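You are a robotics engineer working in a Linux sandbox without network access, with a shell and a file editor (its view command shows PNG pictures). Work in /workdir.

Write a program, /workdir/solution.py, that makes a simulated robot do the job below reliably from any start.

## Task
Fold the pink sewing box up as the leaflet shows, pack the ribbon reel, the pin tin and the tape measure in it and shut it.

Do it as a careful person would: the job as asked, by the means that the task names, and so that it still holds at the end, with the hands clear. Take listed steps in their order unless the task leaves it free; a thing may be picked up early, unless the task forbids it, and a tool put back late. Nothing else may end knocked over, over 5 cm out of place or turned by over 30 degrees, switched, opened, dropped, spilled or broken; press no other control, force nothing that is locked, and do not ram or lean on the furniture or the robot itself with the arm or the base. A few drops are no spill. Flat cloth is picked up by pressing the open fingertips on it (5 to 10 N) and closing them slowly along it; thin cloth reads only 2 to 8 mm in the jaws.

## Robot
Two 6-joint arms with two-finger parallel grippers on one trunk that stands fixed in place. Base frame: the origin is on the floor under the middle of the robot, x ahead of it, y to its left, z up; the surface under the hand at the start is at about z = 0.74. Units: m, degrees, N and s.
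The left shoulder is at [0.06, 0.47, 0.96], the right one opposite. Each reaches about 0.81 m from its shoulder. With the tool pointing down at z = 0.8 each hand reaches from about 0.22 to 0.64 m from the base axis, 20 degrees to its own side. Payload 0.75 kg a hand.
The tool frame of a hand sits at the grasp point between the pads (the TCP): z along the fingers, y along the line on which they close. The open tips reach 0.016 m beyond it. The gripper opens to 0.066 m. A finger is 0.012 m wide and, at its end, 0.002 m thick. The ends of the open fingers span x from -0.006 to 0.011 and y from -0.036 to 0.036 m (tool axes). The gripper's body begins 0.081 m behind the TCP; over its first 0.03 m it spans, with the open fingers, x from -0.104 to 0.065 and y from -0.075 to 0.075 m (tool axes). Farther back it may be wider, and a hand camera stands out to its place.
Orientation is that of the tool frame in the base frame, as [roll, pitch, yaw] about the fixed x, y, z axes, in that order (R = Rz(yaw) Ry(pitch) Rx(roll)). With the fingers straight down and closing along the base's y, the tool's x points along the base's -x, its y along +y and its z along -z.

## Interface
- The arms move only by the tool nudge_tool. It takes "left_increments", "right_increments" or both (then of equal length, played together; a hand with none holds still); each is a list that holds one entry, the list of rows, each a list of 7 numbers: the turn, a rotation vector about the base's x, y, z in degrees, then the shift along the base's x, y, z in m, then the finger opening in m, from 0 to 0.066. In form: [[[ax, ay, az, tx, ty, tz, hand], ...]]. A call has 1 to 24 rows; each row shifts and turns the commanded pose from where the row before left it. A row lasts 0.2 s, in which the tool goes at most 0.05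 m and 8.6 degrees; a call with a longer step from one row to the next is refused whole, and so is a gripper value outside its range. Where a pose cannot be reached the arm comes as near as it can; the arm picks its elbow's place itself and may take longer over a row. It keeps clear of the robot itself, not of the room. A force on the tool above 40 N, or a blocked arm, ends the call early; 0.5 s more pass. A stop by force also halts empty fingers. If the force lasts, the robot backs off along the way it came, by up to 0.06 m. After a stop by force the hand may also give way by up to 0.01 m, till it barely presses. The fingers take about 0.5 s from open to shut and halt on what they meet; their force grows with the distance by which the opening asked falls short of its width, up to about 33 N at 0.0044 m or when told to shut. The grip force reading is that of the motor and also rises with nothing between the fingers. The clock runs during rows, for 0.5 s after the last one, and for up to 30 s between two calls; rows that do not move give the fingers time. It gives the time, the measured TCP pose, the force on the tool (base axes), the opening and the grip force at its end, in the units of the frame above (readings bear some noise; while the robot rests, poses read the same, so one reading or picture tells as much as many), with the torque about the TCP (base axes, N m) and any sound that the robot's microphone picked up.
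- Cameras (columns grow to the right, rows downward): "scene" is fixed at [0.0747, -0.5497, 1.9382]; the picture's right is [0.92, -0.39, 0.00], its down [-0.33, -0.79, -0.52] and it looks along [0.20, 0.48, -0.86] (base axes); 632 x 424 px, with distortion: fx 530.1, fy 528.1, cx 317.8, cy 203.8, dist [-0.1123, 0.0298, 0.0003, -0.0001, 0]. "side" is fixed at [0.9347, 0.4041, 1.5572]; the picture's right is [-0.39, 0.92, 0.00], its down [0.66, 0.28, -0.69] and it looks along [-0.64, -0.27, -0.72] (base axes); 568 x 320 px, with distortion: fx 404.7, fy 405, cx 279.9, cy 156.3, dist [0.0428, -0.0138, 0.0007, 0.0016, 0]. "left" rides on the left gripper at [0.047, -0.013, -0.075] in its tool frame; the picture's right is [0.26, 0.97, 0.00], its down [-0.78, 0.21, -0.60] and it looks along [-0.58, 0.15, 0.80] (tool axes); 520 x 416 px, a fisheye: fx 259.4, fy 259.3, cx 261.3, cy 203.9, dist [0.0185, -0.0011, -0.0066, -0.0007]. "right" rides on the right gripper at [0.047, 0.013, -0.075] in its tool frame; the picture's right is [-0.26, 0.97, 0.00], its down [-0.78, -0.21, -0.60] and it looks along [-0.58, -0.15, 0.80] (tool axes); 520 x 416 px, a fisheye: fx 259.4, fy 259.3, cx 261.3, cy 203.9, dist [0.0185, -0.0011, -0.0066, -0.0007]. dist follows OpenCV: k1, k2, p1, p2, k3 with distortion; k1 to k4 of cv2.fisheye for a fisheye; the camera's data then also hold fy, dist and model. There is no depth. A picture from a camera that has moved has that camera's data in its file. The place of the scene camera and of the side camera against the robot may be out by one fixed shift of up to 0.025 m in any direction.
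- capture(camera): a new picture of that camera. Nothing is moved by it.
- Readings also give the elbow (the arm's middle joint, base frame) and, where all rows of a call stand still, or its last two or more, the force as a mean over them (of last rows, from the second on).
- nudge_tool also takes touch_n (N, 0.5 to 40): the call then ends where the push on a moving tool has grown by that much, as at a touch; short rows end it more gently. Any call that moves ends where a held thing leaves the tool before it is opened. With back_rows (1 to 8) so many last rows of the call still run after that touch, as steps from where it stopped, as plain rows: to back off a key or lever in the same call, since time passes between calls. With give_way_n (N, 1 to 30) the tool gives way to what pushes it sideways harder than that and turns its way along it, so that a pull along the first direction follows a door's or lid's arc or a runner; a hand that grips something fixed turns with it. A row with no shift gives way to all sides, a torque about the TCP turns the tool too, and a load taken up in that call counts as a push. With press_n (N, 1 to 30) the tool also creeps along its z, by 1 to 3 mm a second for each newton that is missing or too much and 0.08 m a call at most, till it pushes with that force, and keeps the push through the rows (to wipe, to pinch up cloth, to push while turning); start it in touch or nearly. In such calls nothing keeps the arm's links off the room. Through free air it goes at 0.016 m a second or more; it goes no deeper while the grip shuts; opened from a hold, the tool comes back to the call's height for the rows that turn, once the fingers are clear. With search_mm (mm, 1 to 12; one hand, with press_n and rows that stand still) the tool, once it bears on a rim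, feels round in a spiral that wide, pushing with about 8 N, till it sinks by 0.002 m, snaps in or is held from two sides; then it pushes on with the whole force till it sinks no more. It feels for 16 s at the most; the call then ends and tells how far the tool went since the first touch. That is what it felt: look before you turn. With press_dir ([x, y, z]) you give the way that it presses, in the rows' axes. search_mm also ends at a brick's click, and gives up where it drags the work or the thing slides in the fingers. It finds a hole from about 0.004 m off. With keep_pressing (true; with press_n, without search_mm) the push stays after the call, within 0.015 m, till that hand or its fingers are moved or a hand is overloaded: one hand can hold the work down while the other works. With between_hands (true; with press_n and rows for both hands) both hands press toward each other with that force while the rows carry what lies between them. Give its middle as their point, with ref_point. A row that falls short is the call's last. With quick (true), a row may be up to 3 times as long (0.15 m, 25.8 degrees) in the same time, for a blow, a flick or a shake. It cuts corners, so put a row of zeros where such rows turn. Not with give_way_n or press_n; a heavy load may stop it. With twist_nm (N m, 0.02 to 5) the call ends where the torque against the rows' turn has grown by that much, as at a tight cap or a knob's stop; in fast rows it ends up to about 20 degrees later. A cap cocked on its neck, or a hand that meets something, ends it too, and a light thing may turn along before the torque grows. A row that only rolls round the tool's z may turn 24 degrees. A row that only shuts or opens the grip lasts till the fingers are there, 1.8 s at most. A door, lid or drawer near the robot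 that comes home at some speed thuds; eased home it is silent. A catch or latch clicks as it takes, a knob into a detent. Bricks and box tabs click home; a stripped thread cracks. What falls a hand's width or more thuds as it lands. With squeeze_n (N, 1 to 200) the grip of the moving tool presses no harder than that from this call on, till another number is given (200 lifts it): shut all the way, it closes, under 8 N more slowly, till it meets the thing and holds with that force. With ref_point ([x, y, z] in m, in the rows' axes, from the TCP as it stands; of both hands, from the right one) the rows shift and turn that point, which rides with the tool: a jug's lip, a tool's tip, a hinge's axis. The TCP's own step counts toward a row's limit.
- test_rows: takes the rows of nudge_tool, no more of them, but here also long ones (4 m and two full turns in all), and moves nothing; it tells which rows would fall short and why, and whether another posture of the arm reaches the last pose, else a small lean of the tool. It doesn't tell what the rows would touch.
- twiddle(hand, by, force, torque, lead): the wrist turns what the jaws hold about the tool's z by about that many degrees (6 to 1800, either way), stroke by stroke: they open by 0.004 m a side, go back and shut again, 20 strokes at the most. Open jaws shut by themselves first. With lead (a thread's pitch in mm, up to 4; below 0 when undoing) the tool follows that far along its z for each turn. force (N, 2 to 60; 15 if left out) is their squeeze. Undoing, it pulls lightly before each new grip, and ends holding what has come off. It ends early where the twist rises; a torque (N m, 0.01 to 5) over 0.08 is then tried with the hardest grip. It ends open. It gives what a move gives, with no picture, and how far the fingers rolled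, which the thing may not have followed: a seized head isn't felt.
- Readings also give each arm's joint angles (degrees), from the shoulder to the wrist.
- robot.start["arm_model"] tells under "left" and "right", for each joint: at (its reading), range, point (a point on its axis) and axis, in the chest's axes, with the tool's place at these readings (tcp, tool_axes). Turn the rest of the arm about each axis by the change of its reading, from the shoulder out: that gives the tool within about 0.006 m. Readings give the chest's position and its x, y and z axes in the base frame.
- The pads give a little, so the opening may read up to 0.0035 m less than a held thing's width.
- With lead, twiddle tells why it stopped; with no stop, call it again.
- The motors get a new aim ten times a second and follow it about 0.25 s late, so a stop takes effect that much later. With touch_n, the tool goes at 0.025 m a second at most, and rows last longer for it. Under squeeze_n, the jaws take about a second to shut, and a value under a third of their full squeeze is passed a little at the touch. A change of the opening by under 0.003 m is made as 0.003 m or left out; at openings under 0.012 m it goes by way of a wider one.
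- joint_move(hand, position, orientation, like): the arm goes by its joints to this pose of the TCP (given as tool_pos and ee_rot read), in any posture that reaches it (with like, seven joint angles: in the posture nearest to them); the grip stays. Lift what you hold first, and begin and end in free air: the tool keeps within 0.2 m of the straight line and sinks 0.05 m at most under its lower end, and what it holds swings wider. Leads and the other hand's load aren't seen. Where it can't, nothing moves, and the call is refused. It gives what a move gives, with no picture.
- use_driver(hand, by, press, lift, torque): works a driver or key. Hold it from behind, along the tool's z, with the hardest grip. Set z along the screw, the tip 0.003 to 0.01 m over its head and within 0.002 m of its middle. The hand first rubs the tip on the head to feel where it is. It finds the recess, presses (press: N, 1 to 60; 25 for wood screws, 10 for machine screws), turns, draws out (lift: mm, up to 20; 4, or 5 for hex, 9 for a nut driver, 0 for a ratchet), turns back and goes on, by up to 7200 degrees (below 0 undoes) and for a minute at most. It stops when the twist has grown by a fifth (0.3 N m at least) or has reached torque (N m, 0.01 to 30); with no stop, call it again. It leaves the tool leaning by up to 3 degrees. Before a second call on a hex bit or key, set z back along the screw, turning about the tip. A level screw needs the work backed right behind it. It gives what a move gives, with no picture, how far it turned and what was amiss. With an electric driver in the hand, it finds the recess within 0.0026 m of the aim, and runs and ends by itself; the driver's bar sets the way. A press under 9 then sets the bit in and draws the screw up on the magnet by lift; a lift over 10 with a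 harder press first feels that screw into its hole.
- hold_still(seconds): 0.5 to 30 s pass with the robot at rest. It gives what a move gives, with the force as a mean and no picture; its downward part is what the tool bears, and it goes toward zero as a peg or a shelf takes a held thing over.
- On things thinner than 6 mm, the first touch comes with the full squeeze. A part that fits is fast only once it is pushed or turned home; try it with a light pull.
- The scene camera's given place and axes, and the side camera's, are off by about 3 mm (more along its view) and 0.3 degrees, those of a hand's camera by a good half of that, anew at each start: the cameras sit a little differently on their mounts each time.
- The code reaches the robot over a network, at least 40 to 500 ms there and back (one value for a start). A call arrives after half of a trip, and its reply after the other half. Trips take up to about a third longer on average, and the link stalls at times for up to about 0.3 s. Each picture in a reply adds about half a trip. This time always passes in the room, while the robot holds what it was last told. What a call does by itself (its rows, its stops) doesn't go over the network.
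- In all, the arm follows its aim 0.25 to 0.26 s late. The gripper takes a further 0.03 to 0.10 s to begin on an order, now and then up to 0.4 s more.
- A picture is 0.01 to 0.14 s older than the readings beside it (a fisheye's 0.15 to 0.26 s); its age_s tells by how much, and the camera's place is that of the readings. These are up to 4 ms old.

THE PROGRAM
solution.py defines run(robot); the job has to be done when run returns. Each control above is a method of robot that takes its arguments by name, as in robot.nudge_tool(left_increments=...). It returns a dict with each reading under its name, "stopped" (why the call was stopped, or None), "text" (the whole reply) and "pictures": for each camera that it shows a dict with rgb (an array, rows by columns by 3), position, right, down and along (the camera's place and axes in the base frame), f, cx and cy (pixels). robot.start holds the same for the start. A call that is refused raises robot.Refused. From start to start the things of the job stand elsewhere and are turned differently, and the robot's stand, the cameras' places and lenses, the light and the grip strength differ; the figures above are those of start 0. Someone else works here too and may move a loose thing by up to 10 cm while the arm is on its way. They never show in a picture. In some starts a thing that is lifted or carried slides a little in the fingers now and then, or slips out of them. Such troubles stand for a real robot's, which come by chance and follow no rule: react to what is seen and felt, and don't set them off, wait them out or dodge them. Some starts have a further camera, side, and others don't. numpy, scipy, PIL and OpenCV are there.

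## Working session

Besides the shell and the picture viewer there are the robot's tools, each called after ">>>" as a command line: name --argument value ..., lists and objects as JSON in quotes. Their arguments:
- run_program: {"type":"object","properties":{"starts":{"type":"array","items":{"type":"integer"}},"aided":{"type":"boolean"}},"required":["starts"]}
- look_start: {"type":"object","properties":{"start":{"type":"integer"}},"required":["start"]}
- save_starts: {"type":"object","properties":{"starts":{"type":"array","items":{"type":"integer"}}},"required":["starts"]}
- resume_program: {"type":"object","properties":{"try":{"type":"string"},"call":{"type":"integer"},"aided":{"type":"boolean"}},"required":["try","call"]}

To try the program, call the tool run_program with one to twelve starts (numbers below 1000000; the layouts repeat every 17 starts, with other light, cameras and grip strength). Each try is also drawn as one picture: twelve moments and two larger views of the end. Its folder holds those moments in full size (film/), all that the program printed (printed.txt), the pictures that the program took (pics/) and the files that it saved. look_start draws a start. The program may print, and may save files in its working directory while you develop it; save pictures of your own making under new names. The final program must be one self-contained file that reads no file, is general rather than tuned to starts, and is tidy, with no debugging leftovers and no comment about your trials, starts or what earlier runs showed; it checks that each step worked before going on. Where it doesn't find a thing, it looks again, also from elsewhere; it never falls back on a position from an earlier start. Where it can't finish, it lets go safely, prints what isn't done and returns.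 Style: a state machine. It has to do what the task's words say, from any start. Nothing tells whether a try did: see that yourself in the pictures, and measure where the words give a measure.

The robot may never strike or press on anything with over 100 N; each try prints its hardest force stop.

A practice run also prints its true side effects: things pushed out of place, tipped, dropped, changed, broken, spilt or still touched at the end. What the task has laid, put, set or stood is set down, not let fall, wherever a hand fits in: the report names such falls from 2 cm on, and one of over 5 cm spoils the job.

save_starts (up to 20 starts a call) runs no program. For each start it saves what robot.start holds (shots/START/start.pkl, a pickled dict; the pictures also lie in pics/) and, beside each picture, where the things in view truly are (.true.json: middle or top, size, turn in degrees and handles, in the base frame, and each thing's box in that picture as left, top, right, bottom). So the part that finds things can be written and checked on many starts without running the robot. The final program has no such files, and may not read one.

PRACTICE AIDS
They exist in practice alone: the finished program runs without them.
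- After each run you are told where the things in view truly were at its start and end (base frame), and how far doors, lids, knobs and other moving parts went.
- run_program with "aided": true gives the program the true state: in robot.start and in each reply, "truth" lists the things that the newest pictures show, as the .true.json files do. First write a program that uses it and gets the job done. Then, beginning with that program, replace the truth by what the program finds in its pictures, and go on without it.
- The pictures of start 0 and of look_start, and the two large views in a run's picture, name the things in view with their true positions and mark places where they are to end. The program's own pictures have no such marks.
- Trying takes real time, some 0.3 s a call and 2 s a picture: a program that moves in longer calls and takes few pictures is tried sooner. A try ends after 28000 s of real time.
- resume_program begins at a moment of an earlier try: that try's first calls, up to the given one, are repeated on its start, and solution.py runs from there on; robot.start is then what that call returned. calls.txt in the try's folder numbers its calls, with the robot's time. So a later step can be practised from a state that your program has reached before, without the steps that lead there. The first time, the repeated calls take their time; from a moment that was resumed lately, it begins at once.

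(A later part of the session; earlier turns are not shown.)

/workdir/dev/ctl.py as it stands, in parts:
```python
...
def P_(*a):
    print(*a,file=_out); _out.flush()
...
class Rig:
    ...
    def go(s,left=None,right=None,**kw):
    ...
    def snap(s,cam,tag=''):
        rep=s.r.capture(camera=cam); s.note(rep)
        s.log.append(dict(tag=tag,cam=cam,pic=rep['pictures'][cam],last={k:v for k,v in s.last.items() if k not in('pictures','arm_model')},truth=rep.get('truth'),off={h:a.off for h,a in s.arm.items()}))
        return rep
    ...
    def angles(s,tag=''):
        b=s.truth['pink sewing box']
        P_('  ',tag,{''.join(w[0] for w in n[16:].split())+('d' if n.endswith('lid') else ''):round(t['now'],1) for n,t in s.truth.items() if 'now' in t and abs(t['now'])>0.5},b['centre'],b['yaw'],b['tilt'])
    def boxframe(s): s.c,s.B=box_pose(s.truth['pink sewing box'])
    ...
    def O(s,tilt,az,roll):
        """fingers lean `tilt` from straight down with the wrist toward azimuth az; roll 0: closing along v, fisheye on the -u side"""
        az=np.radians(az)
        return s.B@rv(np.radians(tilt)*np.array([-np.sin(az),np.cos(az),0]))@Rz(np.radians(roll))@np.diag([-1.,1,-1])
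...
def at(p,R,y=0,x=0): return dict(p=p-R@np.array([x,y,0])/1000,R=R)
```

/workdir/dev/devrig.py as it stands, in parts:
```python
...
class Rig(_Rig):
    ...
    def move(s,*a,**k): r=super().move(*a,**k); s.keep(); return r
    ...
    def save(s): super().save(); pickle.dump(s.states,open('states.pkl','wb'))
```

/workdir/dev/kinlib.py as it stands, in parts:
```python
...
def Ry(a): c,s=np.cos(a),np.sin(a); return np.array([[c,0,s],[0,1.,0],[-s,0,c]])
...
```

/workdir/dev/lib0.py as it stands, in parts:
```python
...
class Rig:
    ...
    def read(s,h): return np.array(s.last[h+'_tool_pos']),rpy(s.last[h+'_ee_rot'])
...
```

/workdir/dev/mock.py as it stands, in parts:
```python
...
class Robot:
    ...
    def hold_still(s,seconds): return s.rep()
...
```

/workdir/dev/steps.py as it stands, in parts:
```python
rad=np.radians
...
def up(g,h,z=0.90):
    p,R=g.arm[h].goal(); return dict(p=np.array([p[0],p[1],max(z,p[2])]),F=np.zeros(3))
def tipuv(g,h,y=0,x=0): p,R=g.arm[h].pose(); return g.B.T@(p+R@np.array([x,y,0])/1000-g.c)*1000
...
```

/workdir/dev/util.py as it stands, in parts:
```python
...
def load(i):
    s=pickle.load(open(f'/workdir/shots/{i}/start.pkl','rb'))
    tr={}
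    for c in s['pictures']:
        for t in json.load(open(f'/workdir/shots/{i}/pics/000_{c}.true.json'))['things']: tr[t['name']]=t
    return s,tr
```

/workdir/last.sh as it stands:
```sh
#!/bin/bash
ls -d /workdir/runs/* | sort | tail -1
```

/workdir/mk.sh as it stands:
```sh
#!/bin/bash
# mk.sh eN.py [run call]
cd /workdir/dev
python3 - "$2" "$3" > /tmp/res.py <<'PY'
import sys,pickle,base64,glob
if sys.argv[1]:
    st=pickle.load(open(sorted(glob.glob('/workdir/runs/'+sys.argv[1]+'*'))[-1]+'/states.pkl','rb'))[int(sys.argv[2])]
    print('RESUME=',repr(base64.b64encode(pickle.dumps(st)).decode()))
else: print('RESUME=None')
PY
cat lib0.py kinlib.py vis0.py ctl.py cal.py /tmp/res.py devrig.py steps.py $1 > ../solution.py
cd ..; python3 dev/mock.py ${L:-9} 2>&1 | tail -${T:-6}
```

```bash
cd /workdir && for f in e6 e7; do echo "## $f"; head -c 2200 dev/$f.py; done; echo; echo '## 010'; head -c 1800 runs/010_start9/out.txt; echo '## 019'; sed -n '/side1/,$p' runs/019_start15/out.txt | head -24
```

```text
## e6
def at(p,R,y=0,x=0): return dict(p=p-R@np.array([x,y,0])/1000,R=R)
def run(robot):
    g=Rig(robot); g.boxframe(); W,O=g.W,g.O; B=g.B
    for h in OFF9: g.arm[h].off=OFF9[h]
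    def side(sg,lean,top,v0):
        R=B@Ry(np.radians(sg*lean))@B.T@O(45,-90,90)
        y=33*np.sign((R[:,1]@B[:,0])*sg); x=6*np.sign(-R[2,0]); dz=[0]
        def f(u,z,**k): return dict(at(W(sg*u,v0,z+dz[0]),R,y,x),**k)
        def now(): p,Rm=g.arm['right'].pose(); return B.T@(p+Rm@np.array([x,y,0])/1000-g.c)*1000
        def sh(t): g.show(t,['right']); P_('      finger',now().round(1))
        g.go(right=[f(153,70,g=0.066),f(153,16,step=0.01)]); sh('pre'); g.snap('right','pre')
        g.move(right=[f(153,-3,step=0.004)],still=2); sh('down'); dz[0]=now()[2]
        g.move(right=[f(153,0,F=[0,0,-2])],still=1); sh('rest')
        for u in (147,141,136,132):
            g.move(right=[f(u,0,step=0.003)],still=1); sh(f'in{u}'); g.angles()
        g.snap('right','in')
        for th,r in [(5,42),(10,42),(20,42),(35,42),(50,40),(70,35),(90,35)]+[(t,35) for t in top]:
            a=np.radians(th); g.move(right=[f(91.5+r*np.cos(a)+1.5*np.sin(a),r*np.sin(a)*(1.15 if th<30 else 1),step=0.003,F=[0,0,0])],still=1); sh(f'th{th}'); g.angles()
            if th in (20,70): g.snap('right',f'th{th}')
            if th>=90:
                g.move(right=[f(130,30,step=0.01)],still=3); g.angles('released'); g.snap('right',f'rel{th}')
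        g.move(right=[f(140,90)])
    try:
        g.go(left=[dict(p=W(0,60,100),R=O(35,90,90),g=0.066),dict(p=W(0,60,14))]); g.move(left=[dict(p=W(0,60,5),step=0.004),dict(F=[0,0,-12],n=2)],still=2); g.show('hold',['left'])
        g.snap('left','hold')
        side(1,15,(110,130),-40)
        g.snap('scene'); robot.hold_still(seconds=10); g.snap('side'); g.angles('later')
    finally: g.save()
## e7
def at(p,R,y=0,x=0): return dict(p=p-R@np.array([x,y,0])/1000,R=R)
def run(robot):
    g=Rig(robot); g.boxframe(); W,O=g.W,g.O; B=g.B
    for h in OFF9: g.arm[h].off=OFF9[h]
    def side(sg,lean,top,v0,N):
        R=B@Ry(np.radians(sg*lean))@B.T@O(50,-90,90)
        y=33*np.sign((R[:,1]@B[:,0])*sg); x=6*np.sign(-R[2,0]); dz=[0]
        def f(u,z,**k): return dict(at(W(sg*u,v0,z+dz[0]),R,y,x),**k)
        def now(): p,Rm=g.arm['right'].pose(); return B.T@(p+Rm@np.array([x,y,0])/1000-g.c)*1000
        def sh(t): P_(t,'finger',now().round(1),'F',np.round(B.T@g.last['right_wrist_force'],1),'hold',np.round(B.T@(g.arm['left'].pose()[0]-g.c)*1000,1)); g.angles()
        g.go(right=[f(153,70,g=0.066),f(153,16,step=0.01)])
        g.move(right=[f(153,0,step=0.004)],still=2); dz[0]=now()[2]
        g.move(right=[f(153,0,F=[0,0,-2]),f(141,0,step=0.003)],still=1); sh('edge')
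        for n in (N/2,N):
            g.move(right=[f(141,0,F=B@[-n,0,-1],n=3)],left=[dict(F=B@[n*0.7,0,-20])],still=1); sh(f'push{n}')
        g.snap('right','in')
        def arc(th,r,n,**k):
            a=np.radians(th); return f(91.5+r*np.cos(a)+1.5*np.sin(a),r*np.sin(a),F=B@[-n*np.cos(a),0,-n*np.sin(a)*0.0],**k)
        for th in (10,20,30):
            g.move(right=[arc(th,49.5,N,step=0.002)],still=1); sh(f'th{th}')
        g.snap('right','up')
        g.move(right=[arc(30,49.5,0),arc(25,58,0,step=0.005),f(148,3)],left=[dict(F=[0,0,-20])],still=2); sh('free'); g.snap('right','free')
        for th,r,n in [(3,45,1),(15,42,1),(30,38,1),(50,36,1),(70,36,1),(90,36,2)]+[(t,36,2) for t in top]:
            g.move(right=[arc(th,r,n,step=0.004)],still=1); sh(f'th{th}')
            if th in (30,70): g.snap('right',f'th{th}')
            if th>=90:
                g.move(right=[f(130,30,step=0.01,F=[0,0,0])],still=3); g.angles('released'); g.snap('right',f'rel{th}')
        g.move(right=[f(140,90)])
    try:
        g.go(left=[dict(p=W(-30,0,100),R=O(45,90,90),g=0.066),dict(p=W(-30,0,14))]); g.move(left=[dict(p=W(-30,0,5),step=0.004),dict(F=[0,0,-20],n=2)],still=2); g.show('hold',['left'])
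        side(1,18,(110,130,150),-25,8)
        robot.hold_still(seconds=10); g.snap('side'); g.angles('later')
    fina
## 010
hold t=7.7 l p [-30.1   0.8   4.7] err [-0.1  0.8 -0.3] [ 0.1 -0.1 -0.3] F [ 0.1  1.2 23.9] q [ 44  39 112  95  33  43] o 0.0657
edge finger [146.1 -27.3   6.1] F [15.6 11.3 -6.4] hold [-30.    0.9   4.7]
    {} [0.355, 0.049, 0.741] -3.0 0
push4.0 finger [142.2 -26.2   6. ] F [13.2  5.1 -6.3] hold [-30.1   0.9   4.8]
    {} [0.355, 0.049, 0.741] -3.0 0
push8 finger [141.9 -26.2   7.5] F [21.6  5.2 -7.2] hold [-30.    0.7   4.9]
    {'rs': 1.6} [0.355, 0.049, 0.741] -3.0 0
th10 finger [140.9 -26.4  16.4] F [27.6 11.5 -8.4] hold [-30.1   0.7   4.9]
    {'rs': 11.9} [0.355, 0.049, 0.741] -3.0 0
th20 finger [138.9 -26.7  23.7] F [25.6 10.6 -8.9] hold [-30.1   0.6   4.9]
    {'rs': 21.1} [0.355, 0.049, 0.741] -3.0 0
th30 finger [135.6 -26.5  30.8] F [23.6  8.9 -7.2] hold [-30.    0.6   4.9]
    {'rs': 30.4} [0.355, 0.049, 0.741] -3.0 0
## 019
== call 33 side1
down finger [152.8  19.2   6.9] F [-20.9  10.5  15.4] hold [-18.4 -65.4   6.6]
    {} [0.397, 0.143, 0.741] 0.0 0
push finger [141.8  22.3   7.4] F [25.5 -1.5 -7.4] hold [-18.4 -66.4   6.7]
    {} [0.396, 0.143, 0.741] 0.0 0
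25 finger [120.1  11.7  22.5] F [15.2 -6.  -5.6] hold [-17.8 -66.9   6.7]
    {'rs': 2.7} [0.395, 0.143, 0.741] 1.0 0
45 finger [115.3  12.1  39.5] F [15.7 -5.7 -5.7] hold [-17.9 -66.8   6.8]
    {'rs': 2.7} [0.395, 0.143, 0.741] 1.0 0
125 finger [62.2 16.5 36.8] F [12.7 -4.2 -5.6] hold [-17.9 -66.8   6.8]
    {'rs': 2.7} [0.395, 0.143, 0.741] 1.0 0
142 finger [55.3 19.8 26.4] F [12.1 -3.6 -5.2] hold [-18.  -66.8   6.8]
    {'rs': 2.7} [0.395, 0.143, 0.741] 1.0 0
held finger [55.3 19.8 26.4] F [12.1 -3.6 -5.2] hold [-18.  -66.8   6.8]
    {'rs': 2.7} [0.395, 0.143, 0.741] 1.0 0
off finger [116.8  21.2 126.8] F [-1.9 -0.5 -5.4] hold [-17.9 -66.6   6.8]
    {'rs': 2.7} [0.395, 0.143, 0.741] 1.0 0
  look left survey 115 0.13
   est  [394.2 138.1] 0.4
    {'rs': 2.7} [0.395, 0.143, 0.742] 1.0 0
hold t=92.2 r p [ 12.5 -75.6   6.9] err [-0.3  0.1  0.9] [ 0.2  0.1 -0.1] F [10.  14.2 19.7] q [57 52 70  3 24  0] o 0.0489
== call 53 side-1
down finger [-149.8   39.3    2.5] F [-11.5  14.8  20.7] hold [ 12.6 -75.8   6.8]
    {'rs': 2.7} [0.395, 0.143, 0.741] 1.0 0
```

```bash
cd /workdir && cat > dev/e13.py <<'EOF'
def trial(g,sg,v0,N,out,t,press=2,follow=0,pics=False,top=22):
    W,B=g.W,g.B; name='pink sewing box '+('right' if sg>0 else 'left')+' side'
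    def att(o): return B@Ry(rad(sg*o))@B.T@g.O(t,90,-90*sg)
    R=att(out); y=33*np.sign((R[:,1]@B[:,0])*sg); x=6*(t>0)*np.sign(-R[2,0])
    dz=[0]; U=B[:,0]*sg; Z=np.array([0,0,1.])
    def f(u,z,o=out,**k): return dict(at(W(sg*u,v0,z+dz[0]),att(o),y,x),**k)
    def arc(th,r,n,**k): a=rad(th); return f(91.5+r*np.cos(a)+1.5*np.sin(a),1.5+r*np.sin(a)-1.5*np.cos(a),o=out+follow*th,F=-n*U,**k)
    th_=lambda: g.truth[name]['now']
    g.go(left=[up(g,'left',0.80),f(151,50,g=0.066),f(151,14,step=0.025)],step=0.04,turn=8)
    g.move(left=[f(151,0,step=0.004)],still=2); dz[0]=tipuv(g,'left',y,x)[2]
    g.move(left=[f(151,0,F=-press*Z),f(141,0,step=0.003),f(141,0,F=-(N+0.8*press)*U-press*Z,n=4),f(141,0,F=-N*U,n=2)],right=[dict(n=4),dict(F=0.7*N*U-22*Z,n=4)],still=1)
    seq=[(th_(),tipuv(g,'left',y,x)[0].round(1))]
    if pics: g.snap('left','push'); g.snap('right','push')
    for th in (5,10,13,16,19,22):
        if th>top: break
        g.move(left=[arc(th,49.5,N,step=0.003)],still=1); seq.append((th_(),int(abs(B[:,0]@g.last['left_wrist_force']))))
        if th_()<th-10: break
        if pics and th==10: g.snap('left','10'); g.snap('right','10')
    g.move(left=[f(150,20,F=[0,0,0],n=2),f(150,40)],right=[dict(F=-22*Z)],still=1)
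    rest=th_()
    if rest>0.4:
        g.move(left=[f(135,30),f(135,2,step=0.01),dict(F=-4*Z)],still=20); g.move(left=[f(135,30,F=[0,0,0])],still=1)
    P_(sg,'N',N,'out',out,'t',t,'press',press,'fol',follow,'dz',round(dz[0],1),' '.join(f'{a}/{b}' for a,b in seq),'rest',rest,th_(),g.truth['pink sewing box']['centre'][:2],g.truth['pink sewing box']['yaw'])
def run(robot):
    g=Rig(robot)
    try:
        trial(g,-1,0,8,12,0,pics=True); trial(g,1,0,14,18,40); trial(g,-1,0,14,12,0); trial(g,1,0,4,18,40)
        trial(g,-1,0,8,3,0,press=8); trial(g,1,0,8,18,50); trial(g,-1,0,8,12,50); trial(g,1,0,8,6,45,press=8); trial(g,1,0,8,30,50)
    finally: g.save()
EOF
L=15 ./mk.sh e13.py 019 33
```

```text
71  {'table left': 11}
76  {'LIMIT left': array([ 17.,  68.,  53.,  58.,  79., -77.]), 'table left': 5}
77  {'table left': 3}
78  {'table left': 5}
79  {'table left': 10}
start 15 calls 81 time 210.1
```

```bash
cd /workdir && sed -i 's/; trial(g,1,0,8,30,50)//' dev/e13.py && L=15 T=12 ./mk.sh e13.py 019 33
```

```text
58  {'table left': 3, 'platform left': 12}
59  {'table left': 5}
60  {'table left': -8, 'platform left': 12}
61  {'table left': -9, 'platform left': 10}
62  {'table left': -3}
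63  {'table left': 1}
64  {'table left': 6}
65  {'table left': 9}
66  {'hands': 17}
70  {'table left': 2}
71  {'table left': 11}
start 15 calls 74 time 197.6
```

```bash
cd /workdir && sed -i 's/trial(g,-1,0,8,12,50)/trial(g,-1,0,8,10,42)/' dev/e13.py && L=15 T=30 ./mk.sh e13.py 019 33 | tr '\n' ' '
```

```text
20  {'hands': 5, 'LIMIT left': array([ 53.,  19., 124., -41.,  11., 143.])} 21  {'LIMIT left': array([ 63.,  27., 118., -23.,  31., 177.]), 'hands': 9, 'platform left': 2} 22  {'hands': 3, 'platform left': 8} 23  {'hands': 4, 'platform left': 6} 24  {'hands': 1, 'platform left': 5} 25  {'hands': 2} 26  {'hands': 3} 27  {'hands': 3} 28  {'hands': 3, 'platform left': 11} 29  {'hands': 2, 'LIMIT left': array([ 41.,  22., 122.,  83.,   8., -20.])} 38  {'hands': 2} 39  {'hands': 5} 40  {'hands': 2} 41  {'hands': 2} 42  {'hands': 1} 43  {'hands': 3} 44  {'hands': 2} 45  {'hands': 3} 46  {'hands': 4} 47  {'hands': 2, 'LIMIT left': array([ 39.,  23., 121.,  94.,  11., -37.])} 50  {'table left': 8} 51  {'table left': 4} 52  {'table left': 8} 56  {'platform left': 9} 57  {'platform left': 9} 61  {'table left': 12} 66  {'hands': 12} 70  {'table left': 2} 71  {'table left': 11} start 15 calls 74 time 197.8 
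```

```bash
cd /workdir && python3 - <<'EOF'
s=open('dev/e13.py').read()
i=s.index("        trial(g,-1,0,8,12,0,pics"); j=s.index("    finally")
s=s[:i]+"""        trial(g,-1,45,8,12,0,pics=True); trial(g,-1,45,14,12,0); trial(g,-1,45,8,3,0,press=8); trial(g,-1,45,8,10,40)
        g.move(left=[up(g,'left',0.86)])
        trial(g,1,10,14,18,38); trial(g,1,10,4,18,38); trial(g,1,10,8,6,42,press=8); trial(g,1,10,8,18,49)
"""+s[j:]
open('dev/e13.py','w').write(s)
EOF
L=15 T=30 ./mk.sh e13.py 019 33 | tr '\n' ' '
```

```text
2  {'hands': 20} 3  {'platform left': 8} 4  {'platform left': 9} 5  {'platform left': 7} 6  {'platform left': 7} 10  {'platform left': 12} 11  {'platform left': 9} 12  {'platform left': 8} 13  {'platform left': 6} 14  {'platform left': 5, 'hands': 22} 15  {'hands': 21} 16  {'hands': 20} 17  {'hands': 19} 18  {'platform left': 11} 52  {'table left': 7} 58  {'table left': 10} 59  {'table left': 8} 60  {'table left': 10} start 15 calls 63 time 164.5 
```

>>> resume_program --try "019_start15" --call 33 --aided true

```text
start 15: the program ran to its end; ended at 221 s after 103 calls; force stops 0; side effects: sewing box is still touched; picture: runs/022_start15/film.png
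truly, at the start (base frame, m): pink sewing box middle [0.404, 0.082, 0.741], turned -2.0 degrees; ribbon reel middle [0.492, -0.251, 0.753], turned -86.0 degrees; pink sewing box inside top [0.404, 0.084, 0.743], turned -2.0 degrees; pin tin middle [0.409, -0.272, 0.753], turned -72.0 degrees; tape measure middle [0.328, -0.295, 0.753], turned -66.0 degrees; pink sewing box left side middle [0.287, 0.086, 0.741], turned to 0.0 degrees (shut 90.0, open 0.0); notions tray middle [0.409, -0.272, 0.744], turned -76.0 degrees; pink sewing box left front ear middle [0.283, -0.037, 0.741], turned to -0.0 degrees (shut 90.0, open 0.0); pink sewing box front wall middle [0.399, -0.039, 0.741], turned to -0.0 degrees (shut 90.0, open 0.0); pink sewing box wall top middle [0.399, -0.067, 0.741], turned to -0.0 degrees (shut 90.0, open 0.0); pink sewing box left back ear middle [0.292, 0.206, 0.741], turned to 0.0 degrees (shut 90.0, open 0.0); pink sewing box inner wall middle [0.398, -0.095, 0.741], turned to 0.0 degrees (shut 90.0, open 0.0); pink sewing box back wall middle [0.408, 0.203, 0.741], turned to -0.0 degrees (shut 90.0, open 0.0); pink sewing box right side middle [0.52, 0.078, 0.741], turned to 0.0 degrees (shut 90.0, open 0.0); pink sewing box right front ear middle [0.515, -0.044, 0.741], turned to -0.0 degrees (shut 90.0, open 0.0); black test lead middle [0.717, -0.45, 0.758]
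truly, at the end (base frame, m): pink sewing box middle [0.392, 0.135, 0.741], turned 4.0 degrees; ribbon reel middle [0.492, -0.251, 0.753], turned -86.0 degrees; pink sewing box inside top [0.392, 0.137, 0.743], turned 4.0 degrees; pin tin middle [0.409, -0.272, 0.753], turned -72.0 degrees; tape measure middle [0.328, -0.295, 0.753], turned -66.0 degrees; pink sewing box front wall middle [0.399, 0.014, 0.742], turned to 0.1 degrees (shut 90.0, open 0.0); pink sewing box right side middle [0.507, 0.142, 0.746], turned to 9.9 degrees (shut 90.0, open 0.0); pink sewing box wall top middle [0.401, -0.014, 0.742], turned to -0.0 degrees (shut 90.0, open 0.0); pink sewing box inner wall middle [0.403, -0.041, 0.742], turned to -0.0 degrees (shut 90.0, open 0.0); pink sewing box right back ear middle [0.5, 0.262, 0.746], turned to 0.0 degrees (shut 90.0, open 0.0); pink sewing box left front ear middle [0.283, 0.006, 0.742], turned to 0.0 degrees (shut 90.0, open 0.0); pink sewing box left side middle [0.276, 0.128, 0.742], turned to 0.7 degrees (shut 90.0, open 0.0); pink sewing box right front ear middle [0.515, 0.02, 0.746], turned to 0.0 degrees (shut 90.0, open 0.0); pink sewing box back wall middle [0.384, 0.256, 0.741], turned to 0.0 degrees (shut 90.0, open 0.0); pink sewing box left back ear middle [0.269, 0.248, 0.742], turned to 0.0 degrees (shut 90.0, open 0.0); pink sewing box right lid wing middle [0.483, 0.381, 0.742], turned to 0.0 degrees (shut 90.0, open 0.0)
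truly, parts that move: pink sewing box left side turns from 90 (shut) to 0 (open) degrees: 0 at the start, 0 to 12.8 on the way, 0.7 at the end; pink sewing box left front ear turns from 90 (shut) to 0 (open) degrees: -0 at the start, -0 to -0 on the way, 0 at the end; pink sewing box front wall turns from 90 (shut) to 0 (open) degrees: -0 at the start, -0 to 0.1 on the way, 0.1 at the end; pink sewing box wall top turns from 90 (shut) to 0 (open) degrees: -0 at the start, -0 to -0 on the way, -0 at the end; pink sewing box left back ear turns from 90 (shut) to 0 (open) degrees: 0 at the start, 0 to 0 on the way, 0 at the end; pink sewing box inner wall turns from 90 (shut) to 0 (open) degrees: 0 at the start, 0 to 0 on the way, -0 at the end; pink sewing box back wall turns from 90 (shut) to 0 (open) degrees: -0 at the start, -0 to -0 on the way, 0 at the end; pink sewing box right side turns from 90 (shut) to 0 (open) degrees: 0 at the start, 0 to 27.4 on the way, 9.9 at the end
```

```bash
cd /workdir && cat $(./last.sh)/out.txt; cat zoom.py | head -20
```

```text
-1 N 8 out 12 t 0 press 2 fol 0 dz 2.4 -0.0/-137.9 3.1/7 7.2/7 10.1/7 0.0/1 rest 0.0 0.0 [0.397, 0.142] -1.0
-1 N 14 out 12 t 0 press 2 fol 0 dz 2.3 -0.0/-135.0 2.5/13 7.1/14 10.7/13 12.8/12 0.1/1 rest 0.1 0.1 [0.4, 0.141] -3.0
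-1 N 8 out 3 t 0 press 8 fol 0 dz 2.1 0.1/-132.9 3.5/2 7.7/4 -0.0/1 rest -0.0 -0.0 [0.4, 0.14] -3.0
-1 N 8 out 10 t 40 press 2 fol 0 dz 0.6 -0.0/-131.2 5.0/1 0.8/3 0.8/5 rest 0.8 0.7 [0.4, 0.14] -3.0
1 N 14 out 18 t 38 press 2 fol 0 dz 6.9 0.4/136.2 3.0/22 6.6/29 9.4/29 11.9/30 15.1/29 5.5/14 rest 2.9 2.7 [0.394, 0.134] 2.0
1 N 4 out 18 t 38 press 2 fol 0 dz 7.0 5.0/139.0 9.5/15 12.7/20 14.2/19 16.6/20 18.8/21 20.8/20 rest 4.6 4.2 [0.393, 0.135] 3.0
1 N 8 out 6 t 42 press 8 fol 0 dz 6.8 6.1/136.8 8.8/14 12.0/18 14.6/20 17.1/19 21.2/20 23.5/21 rest 6.6 7.6 [0.392, 0.135] 3.0
1 N 8 out 18 t 49 press 2 fol 0 dz 7.6 7.7/136.0 13.9/10 17.0/21 19.4/21 22.9/18 25.8/17 27.4/19 rest 9.3 9.9 [0.392, 0.135] 4.0
import sys,pickle,cv2,numpy as np,glob
run=sorted(glob.glob('/workdir/runs/*'+(sys.argv[1] if sys.argv[1]!='-' else '')+'*'))[-1]; log=pickle.load(open(run+'/log.pkl','rb'))
sel=eval(sys.argv[2]); x,y,w,h,k,n=map(int,sys.argv[3:9]); ims=[]
for i in sel:
    if i>=len(log): continue
    l=log[i]; im=cv2.resize((255*(l['pic']['rgb'][y:y+h,x:x+w]/255.)**0.7).astype(np.uint8),None,fx=k,fy=k,interpolation=cv2.INTER_CUBIC); cv2.putText(im,f"{i} {l['tag']}",(5,20),0,0.6,(255,255,0),2); ims.append(im)
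while len(ims)%n: ims.append(ims[0]*0)
cv2.imwrite('/workdir/v/a.png',np.vstack([np.hstack(ims[i:i+n]) for i in range(0,len(ims),n)])[...,::-1])
```

```bash
cd /workdir && python3 sheet.py - "[0,1,2,3]" 2
```

```text
(no output)
```

View /workdir/v/a.png

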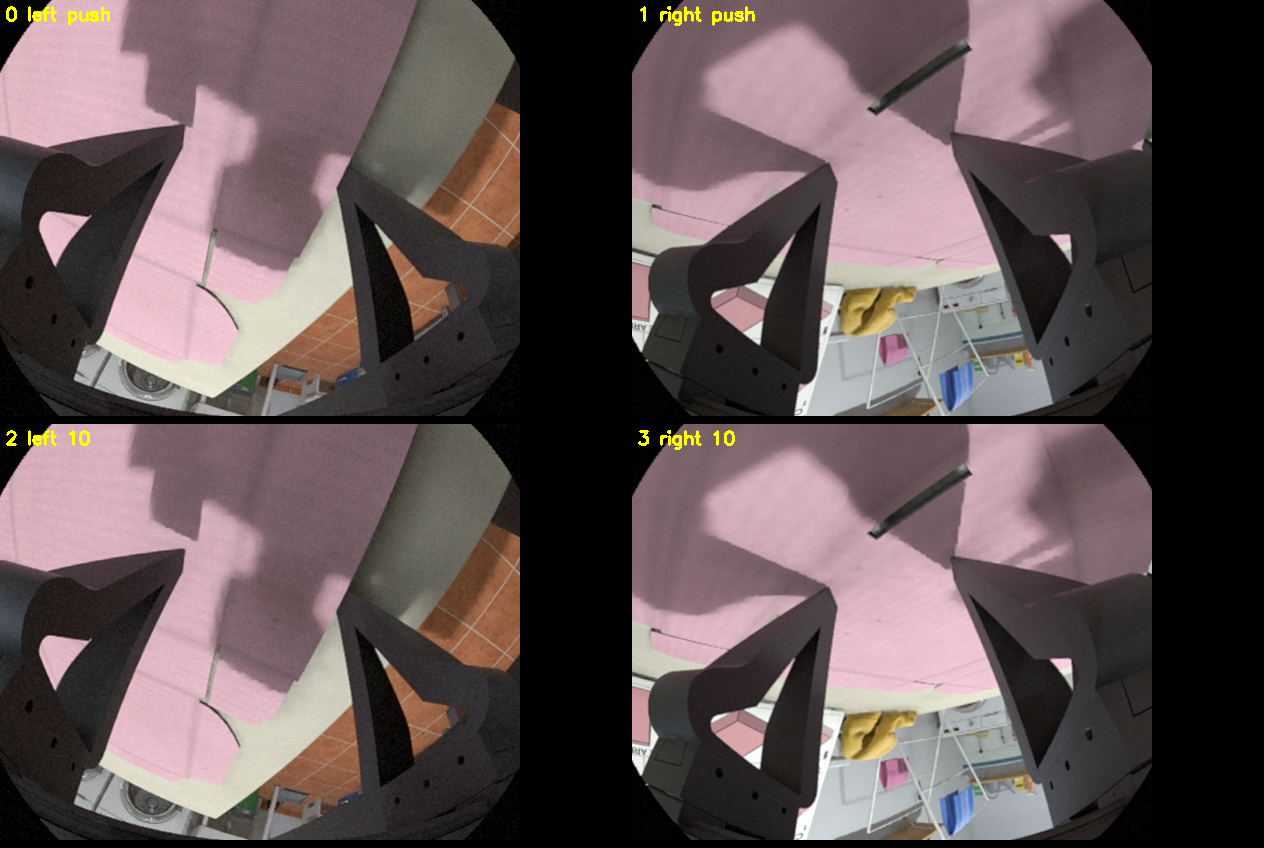

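```bash
cd /workdir && python3 zoom.py - "[0,2]" 315 145 70 70 8 2
```

```text
(no output)
```

View /workdir/v/a.png

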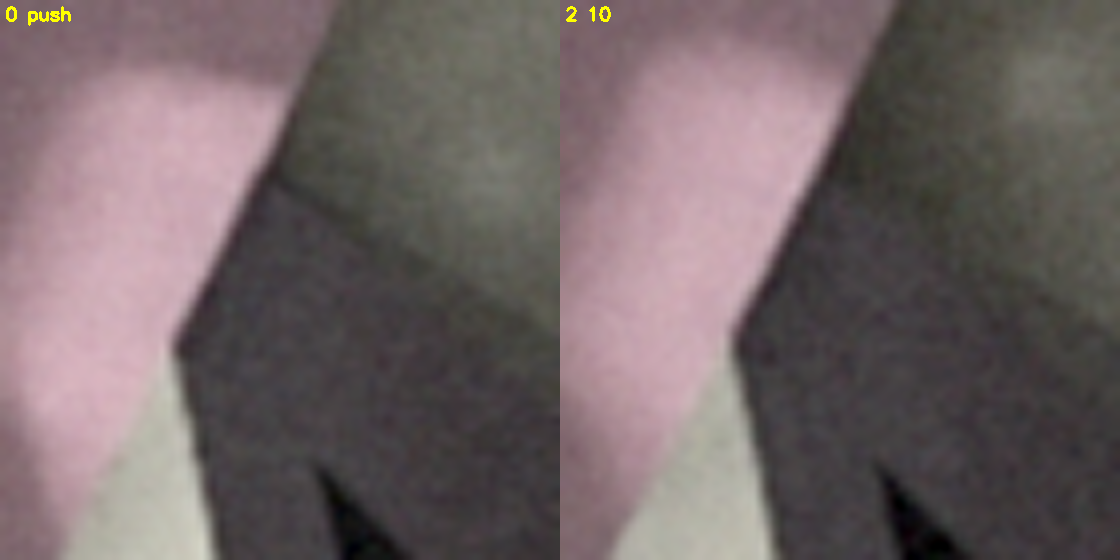

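```bash
cd /workdir && tail -3 $(./last.sh)/calls.txt | cut -c1-150; python3 -c "
import pickle;s=pickle.load(open('runs/022_start15/states.pkl','rb'));print(max(s))"; cat > dev/e14.py <<'EOF'
def run(robot):
    g=Rig(robot); g.boxframe(); g.c[:2]+=[-0.003,-0.004]; W,B=g.W,g.B; sg=1; Z=np.array([0,0,1.]); U=B[:,0]
    R=B@Ry(rad(22))@B.T@g.O(42,90,-90); y=33*np.sign((R[:,1]@B[:,0])*sg); x=6*np.sign(-R[2,0]); dz=[7]
    def f(u,z,**k): return dict(at(W(sg*u,20,z+dz[0]),R,y,x),**k)
    try:
        g.move(left=[f(152,30),f(152,1,step=0.008),f(135,1,step=0.003)],still=1); g.angles('in')
        g.move(left=[f(133,8,step=0.003)],still=1); g.angles('8')
        g.move(right=[dict(F=[0,0,0],n=2),up(g,'right',0.86)],still=1); g.angles('free')
        for z in (14,20,30,45,60):
            g.move(left=[f(133-z*0.1,z,step=0.004)],still=2); g.angles(z); P_(tipuv(g,'left',y,x).round(1))
        g.snap('scene'); g.snap('right')
    finally: g.save()
EOF
L=15 ./mk.sh e14.py 022 103
```

```text
134 218.8 s nudge_tool
135 219.6 s nudge_tool
136 220.8 s nudge_tool
136
start 15 calls 8 time 180.1
```

```bash
cd /workdir && L=15 ./mk.sh e14.py 022 136
```

```text
start 15 calls 8 time 236.4
```

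>>> resume_program --try "022_start15" --call 136 --aided true

```text
start 15: the program ran to its end; ended at 236 s after 10 calls; force stops 0; side effects: none; picture: runs/023_start15/film.png
truly, at the start (base frame, m): pink sewing box middle [0.404, 0.082, 0.741], turned -2.0 degrees; ribbon reel middle [0.492, -0.251, 0.753], turned -86.0 degrees; pink sewing box inside top [0.404, 0.084, 0.743], turned -2.0 degrees; pin tin middle [0.409, -0.272, 0.753], turned -72.0 degrees; tape measure middle [0.328, -0.295, 0.753], turned -66.0 degrees; pink sewing box left side middle [0.287, 0.086, 0.741], turned to 0.0 degrees (shut 90.0, open 0.0); notions tray middle [0.409, -0.272, 0.744], turned -76.0 degrees; pink sewing box left front ear middle [0.283, -0.037, 0.741], turned to -0.0 degrees (shut 90.0, open 0.0); pink sewing box front wall middle [0.399, -0.039, 0.741], turned to -0.0 degrees (shut 90.0, open 0.0); pink sewing box wall top middle [0.399, -0.067, 0.741], turned to -0.0 degrees (shut 90.0, open 0.0); pink sewing box left back ear middle [0.292, 0.206, 0.741], turned to 0.0 degrees (shut 90.0, open 0.0); pink sewing box inner wall middle [0.398, -0.095, 0.741], turned to 0.0 degrees (shut 90.0, open 0.0); pink sewing box back wall middle [0.408, 0.203, 0.741], turned to -0.0 degrees (shut 90.0, open 0.0); pink sewing box right side middle [0.52, 0.078, 0.741], turned to 0.0 degrees (shut 90.0, open 0.0); pink sewing box right front ear middle [0.515, -0.044, 0.741], turned to -0.0 degrees (shut 90.0, open 0.0); black test lead middle [0.717, -0.45, 0.758]
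truly, at the end (base frame, m): pink sewing box middle [0.382, 0.138, 0.742], turned 4.0 degrees; ribbon reel middle [0.492, -0.251, 0.753], turned -86.0 degrees; pink sewing box inside top [0.382, 0.139, 0.743], turned 4.0 degrees; pin tin middle [0.409, -0.272, 0.753], turned -72.0 degrees; tape measure middle [0.328, -0.295, 0.753], turned -66.0 degrees; pink sewing box right side middle [0.497, 0.146, 0.746], turned to 10.8 degrees (shut 90.0, open 0.0); pink sewing box right back ear middle [0.488, 0.266, 0.746], turned to 0.0 degrees (shut 90.0, open 0.0); pink sewing box front wall middle [0.391, 0.017, 0.742], turned to 0.1 degrees (shut 90.0, open 0.0); pink sewing box wall top middle [0.393, -0.011, 0.742], turned to -0.0 degrees (shut 90.0, open 0.0); pink sewing box right front ear middle [0.506, 0.024, 0.746], turned to 0.0 degrees (shut 90.0, open 0.0); pink sewing box inner wall middle [0.395, -0.039, 0.742], turned to -0.0 degrees (shut 90.0, open 0.0); pink sewing box back wall middle [0.373, 0.259, 0.742], turned to -0.1 degrees (shut 90.0, open 0.0); pink sewing box left front ear middle [0.275, 0.007, 0.742], turned to 0.1 degrees (shut 90.0, open 0.0); pink sewing box left side middle [0.266, 0.129, 0.742], turned to 0.7 degrees (shut 90.0, open 0.0); pink sewing box right lid wing middle [0.47, 0.385, 0.742], turned to 0.0 degrees (shut 90.0, open 0.0); pink sewing box left back ear middle [0.257, 0.249, 0.742], turned to 0.0 degrees (shut 90.0, open 0.0)
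truly, parts that move: pink sewing box left side turns from 90 (shut) to 0 (open) degrees: 0 at the start, 0 to 12.8 on the way, 0.7 at the end; pink sewing box left front ear turns from 90 (shut) to 0 (open) degrees: -0 at the start, -0 to 0.1 on the way, 0.1 at the end; pink sewing box front wall turns from 90 (shut) to 0 (open) degrees: -0 at the start, -0 to 0.1 on the way, 0.1 at the end; pink sewing box wall top turns from 90 (shut) to 0 (open) degrees: -0 at the start, -0 to -0 on the way, -0 at the end; pink sewing box left back ear turns from 90 (shut) to 0 (open) degrees: 0 at the start, 0 to 0 on the way, 0 at the end; pink sewing box inner wall turns from 90 (shut) to 0 (open) degrees: 0 at the start, 0 to 0 on the way, -0 at the end; pink sewing box back wall turns from 90 (shut) to 0 (open) degrees: -0 at the start, -0.1 to -0 on the way, -0.1 at the end; pink sewing box right side turns from 90 (shut) to 0 (open) degrees: 0 at the start, 0 to 27.4 on the way, 10.8 at the end
```

```bash
cd /workdir && cat $(./last.sh)/out.txt
```

```text
   in {'ls': 0.7, 'rs': 13.2} [0.392, 0.135, 0.741] 4.0 0
   8 {'ls': 0.7, 'rs': 20.4} [0.391, 0.135, 0.741] 4.0 0
   free {'ls': 0.7, 'rs': 11.3} [0.383, 0.137, 0.742] 4.0 0
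   14 {'ls': 0.7, 'rs': 10.8} [0.382, 0.138, 0.742] 4.0 0
[132.9  21.2  20.8]
   20 {'ls': 0.7, 'rs': 10.8} [0.382, 0.138, 0.742] 4.0 0
[132.9  20.4  27.8]
   30 {'ls': 0.7, 'rs': 10.8} [0.382, 0.138, 0.742] 4.0 0
[131.   20.9  37.7]
   45 {'ls': 0.7, 'rs': 10.8} [0.382, 0.138, 0.742] 4.0 0
[130.   21.   52.8]
   60 {'ls': 0.7, 'rs': 10.8} [0.382, 0.138, 0.742] 4.0 0
[128.1  21.1  67.9]
```

```bash
cd /workdir && cat > dev/e14.py <<'EOF'
def run(robot):
    g=Rig(robot); g.boxframe(); g.c[:2]+=[-0.003,-0.004]; W,B=g.W,g.B; sg=1; Z=np.array([0,0,1.]); U=B[:,0]
    def att(o): return B@Ry(rad(o))@B.T@g.O(42,90,-90)
    R=att(22); y=33*np.sign((R[:,1]@B[:,0])*sg); x=6*np.sign(-R[2,0]); dz=[7]
    def f(u,z,o=22,yy=y,**k): return dict(at(W(sg*u,20,z+dz[0]),att(o),yy,x),**k)
    def arc(th,r,**k): a=rad(th); return f(91.5+r*np.cos(a)+1.5*np.sin(a),1.5+r*np.sin(a)-1.5*np.cos(a),**k)
    try:
        g.move(left=[f(152,30),f(152,1,step=0.008),f(135,1,step=0.003)],still=1); g.angles('in')
        for th in (20,40,60,80):
            g.move(left=[arc(th,38,step=0.004,F=-2*U)],still=1); g.angles(th); P_(tipuv(g,'left',y,x).round(1),np.round(B.T@g.last['left_wrist_force'],1))
        g.move(left=[f(93,30,o=0,F=[0,0,0])],still=1); g.angles('90')
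        g.move(left=[f(91.5,30,o=0,yy=0,g=0,n=8)],still=4); g.angles('pinch'); P_(g.last['left_opening'],g.last['left_grip_force'])
        g.move(right=[dict(F=[0,0,0],n=2),up(g,'right',0.88)],still=1); g.angles('free')
        for z in (10,25,50,90):
            g.move(left=[f(91.5,30+z,o=0,yy=0,step=0.006)],still=2); g.angles(z); P_(tipuv(g,'left',0,x).round(1))
        g.snap('scene'); g.snap('right')
        g.r.hold_still(seconds=8); g.angles('later')
    finally: g.save()
EOF
L=15 ./mk.sh e14.py 022 136
```

```text
start 15 calls 12 time 246.0
```

>>> resume_program --try "022_start15" --call 136 --aided true

```text
start 15: the program ran to its end; ended at 254 s after 15 calls; force stops 0; side effects: sewing box right side is still touched; picture: runs/024_start15/film.png
truly, at the start (base frame, m): pink sewing box middle [0.404, 0.082, 0.741], turned -2.0 degrees; ribbon reel middle [0.492, -0.251, 0.753], turned -86.0 degrees; pink sewing box inside top [0.404, 0.084, 0.743], turned -2.0 degrees; pin tin middle [0.409, -0.272, 0.753], turned -72.0 degrees; tape measure middle [0.328, -0.295, 0.753], turned -66.0 degrees; pink sewing box left side middle [0.287, 0.086, 0.741], turned to 0.0 degrees (shut 90.0, open 0.0); notions tray middle [0.409, -0.272, 0.744], turned -76.0 degrees; pink sewing box left front ear middle [0.283, -0.037, 0.741], turned to -0.0 degrees (shut 90.0, open 0.0); pink sewing box front wall middle [0.399, -0.039, 0.741], turned to -0.0 degrees (shut 90.0, open 0.0); pink sewing box wall top middle [0.399, -0.067, 0.741], turned to -0.0 degrees (shut 90.0, open 0.0); pink sewing box left back ear middle [0.292, 0.206, 0.741], turned to 0.0 degrees (shut 90.0, open 0.0); pink sewing box inner wall middle [0.398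, -0.095, 0.741], turned to 0.0 degrees (shut 90.0, open 0.0); pink sewing box back wall middle [0.408, 0.203, 0.741], turned to -0.0 degrees (shut 90.0, open 0.0); pink sewing box right side middle [0.52, 0.078, 0.741], turned to 0.0 degrees (shut 90.0, open 0.0); pink sewing box right front ear middle [0.515, -0.044, 0.741], turned to -0.0 degrees (shut 90.0, open 0.0); black test lead middle [0.717, -0.45, 0.758]
truly, at the end (base frame, m): pink sewing box middle [0.396, 0.135, 0.794], turned 5.0 degrees; ribbon reel middle [0.492, -0.251, 0.753], turned -86.0 degrees; pink sewing box inside top [0.396, 0.136, 0.795], turned 5.0 degrees; pin tin middle [0.409, -0.272, 0.753], turned -72.0 degrees; tape measure middle [0.328, -0.295, 0.753], turned -66.0 degrees; pink sewing box right side middle [0.481, 0.142, 0.853], turned to 66.7 degrees (shut 90.0, open 0.0); pink sewing box right back ear middle [0.471, 0.262, 0.853], turned to 0.0 degrees (shut 90.0, open 0.0); pink sewing box front wall middle [0.406, 0.014, 0.794], turned to 0.1 degrees (shut 90.0, open 0.0); pink sewing box right front ear middle [0.491, 0.02, 0.853], turned to 0.0 degrees (shut 90.0, open 0.0); pink sewing box wall top middle [0.409, -0.014, 0.794], turned to -0.0 degrees (shut 90.0, open 0.0); pink sewing box inner wall middle [0.411, -0.041, 0.794], turned to -0.0 degrees (shut 90.0, open 0.0); pink sewing box back wall middle [0.386, 0.255, 0.793], turned to -1.0 degrees (shut 90.0, open 0.0); pink sewing box left front ear middle [0.299, 0.004, 0.751], turned to 0.1 degrees (shut 90.0, open 0.0); pink sewing box left side middle [0.289, 0.126, 0.75], turned to 0.7 degrees (shut 90.0, open 0.0); pink sewing box right lid wing middle [0.475, 0.382, 0.831], turned to 0.0 degrees (shut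 90.0, open 0.0); pink sewing box lid middle [0.378, 0.371, 0.791], turned to -0.2 degrees (shut 90.0, open 0.0)
truly, parts that move: pink sewing box left side turns from 90 (shut) to 0 (open) degrees: 0 at the start, 0 to 0.7 on the way, 0.7 at the end; pink sewing box left front ear turns from 90 (shut) to 0 (open) degrees: -0 at the start, -0 to 0.1 on the way, 0.1 at the end; pink sewing box front wall turns from 90 (shut) to 0 (open) degrees: -0 at the start, -0 to 0.1 on the way, 0.1 at the end; pink sewing box wall top turns from 90 (shut) to 0 (open) degrees: -0 at the start, -0 to -0 on the way, -0 at the end; pink sewing box left back ear turns from 90 (shut) to 0 (open) degrees: 0 at the start, 0 to 0 on the way, 0 at the end; pink sewing box inner wall turns from 90 (shut) to 0 (open) degrees: 0 at the start, 0 to 0 on the way, -0 at the end; pink sewing box back wall turns from 90 (shut) to 0 (open) degrees: -0 at the start, -1 to -0 on the way, -1 at the end; pink sewing box right side turns from 90 (shut) to 0 (open) degrees: 0 at the start, 0 to 87.6 on the way, 66.7 at the end
```

```bash
cd /workdir && cat $(./last.sh)/out.txt; python3 sheet.py - "[0,1]" 2
```

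```text
   in {'ls': 0.7, 'rs': 13.3} [0.392, 0.135, 0.741] 4.0 0
   20 {'ls': 0.7, 'rs': 27.3} [0.39, 0.136, 0.741] 4.0 0
[135.3  23.7  22.9] [21.4 -3.5 -8.6]
   40 {'ls': 0.7, 'rs': 40.8} [0.389, 0.136, 0.741] 5.0 0
[128.2  25.2  32.3] [18.5 -2.8 -8.7]
   60 {'ls': 0.7, 'rs': 56.2} [0.389, 0.136, 0.741] 5.0 0
[118.4  25.2  41.3] [18.8 -2.7 -6.3]
   80 {'ls': 0.7, 'rs': 72.5} [0.389, 0.136, 0.741] 5.0 0
[106.2  24.9  46.9] [16.6 -0.9 -6.1]
   90 {'ls': 0.7, 'rs': 77.2} [0.389, 0.136, 0.741] 5.0 0
   pinch {'ls': 0.7, 'rs': 87.3} [0.389, 0.136, 0.741] 5.0 0
0.002 30.0
   free {'ls': 0.7, 'rs': 87.6} [0.389, 0.137, 0.741] 4.0 0
   10 {'ls': 0.7, 'rs': 86.6} [0.389, 0.136, 0.746] 4.0 2
[93.1 21.1 47.6]
   25 {'ls': 0.7, 'rs': 83.0} [0.389, 0.135, 0.755] 4.0 6
[92.4 20.4 62.1]
   50 {'ls': 0.7, 'bw': -0.8, 'rs': 76.7} [0.391, 0.135, 0.77] 4.0 12
[91.8 20.3 86.9]
   90 {'ls': 0.7, 'bw': -1.0, 'rs': 66.7} [0.396, 0.135, 0.794] 5.0 22
[ 91.9  19.9 127. ]
   later {'ls': 0.7, 'bw': -1.0, 'rs': 66.7} [0.396, 0.135, 0.794] 5.0 22
```

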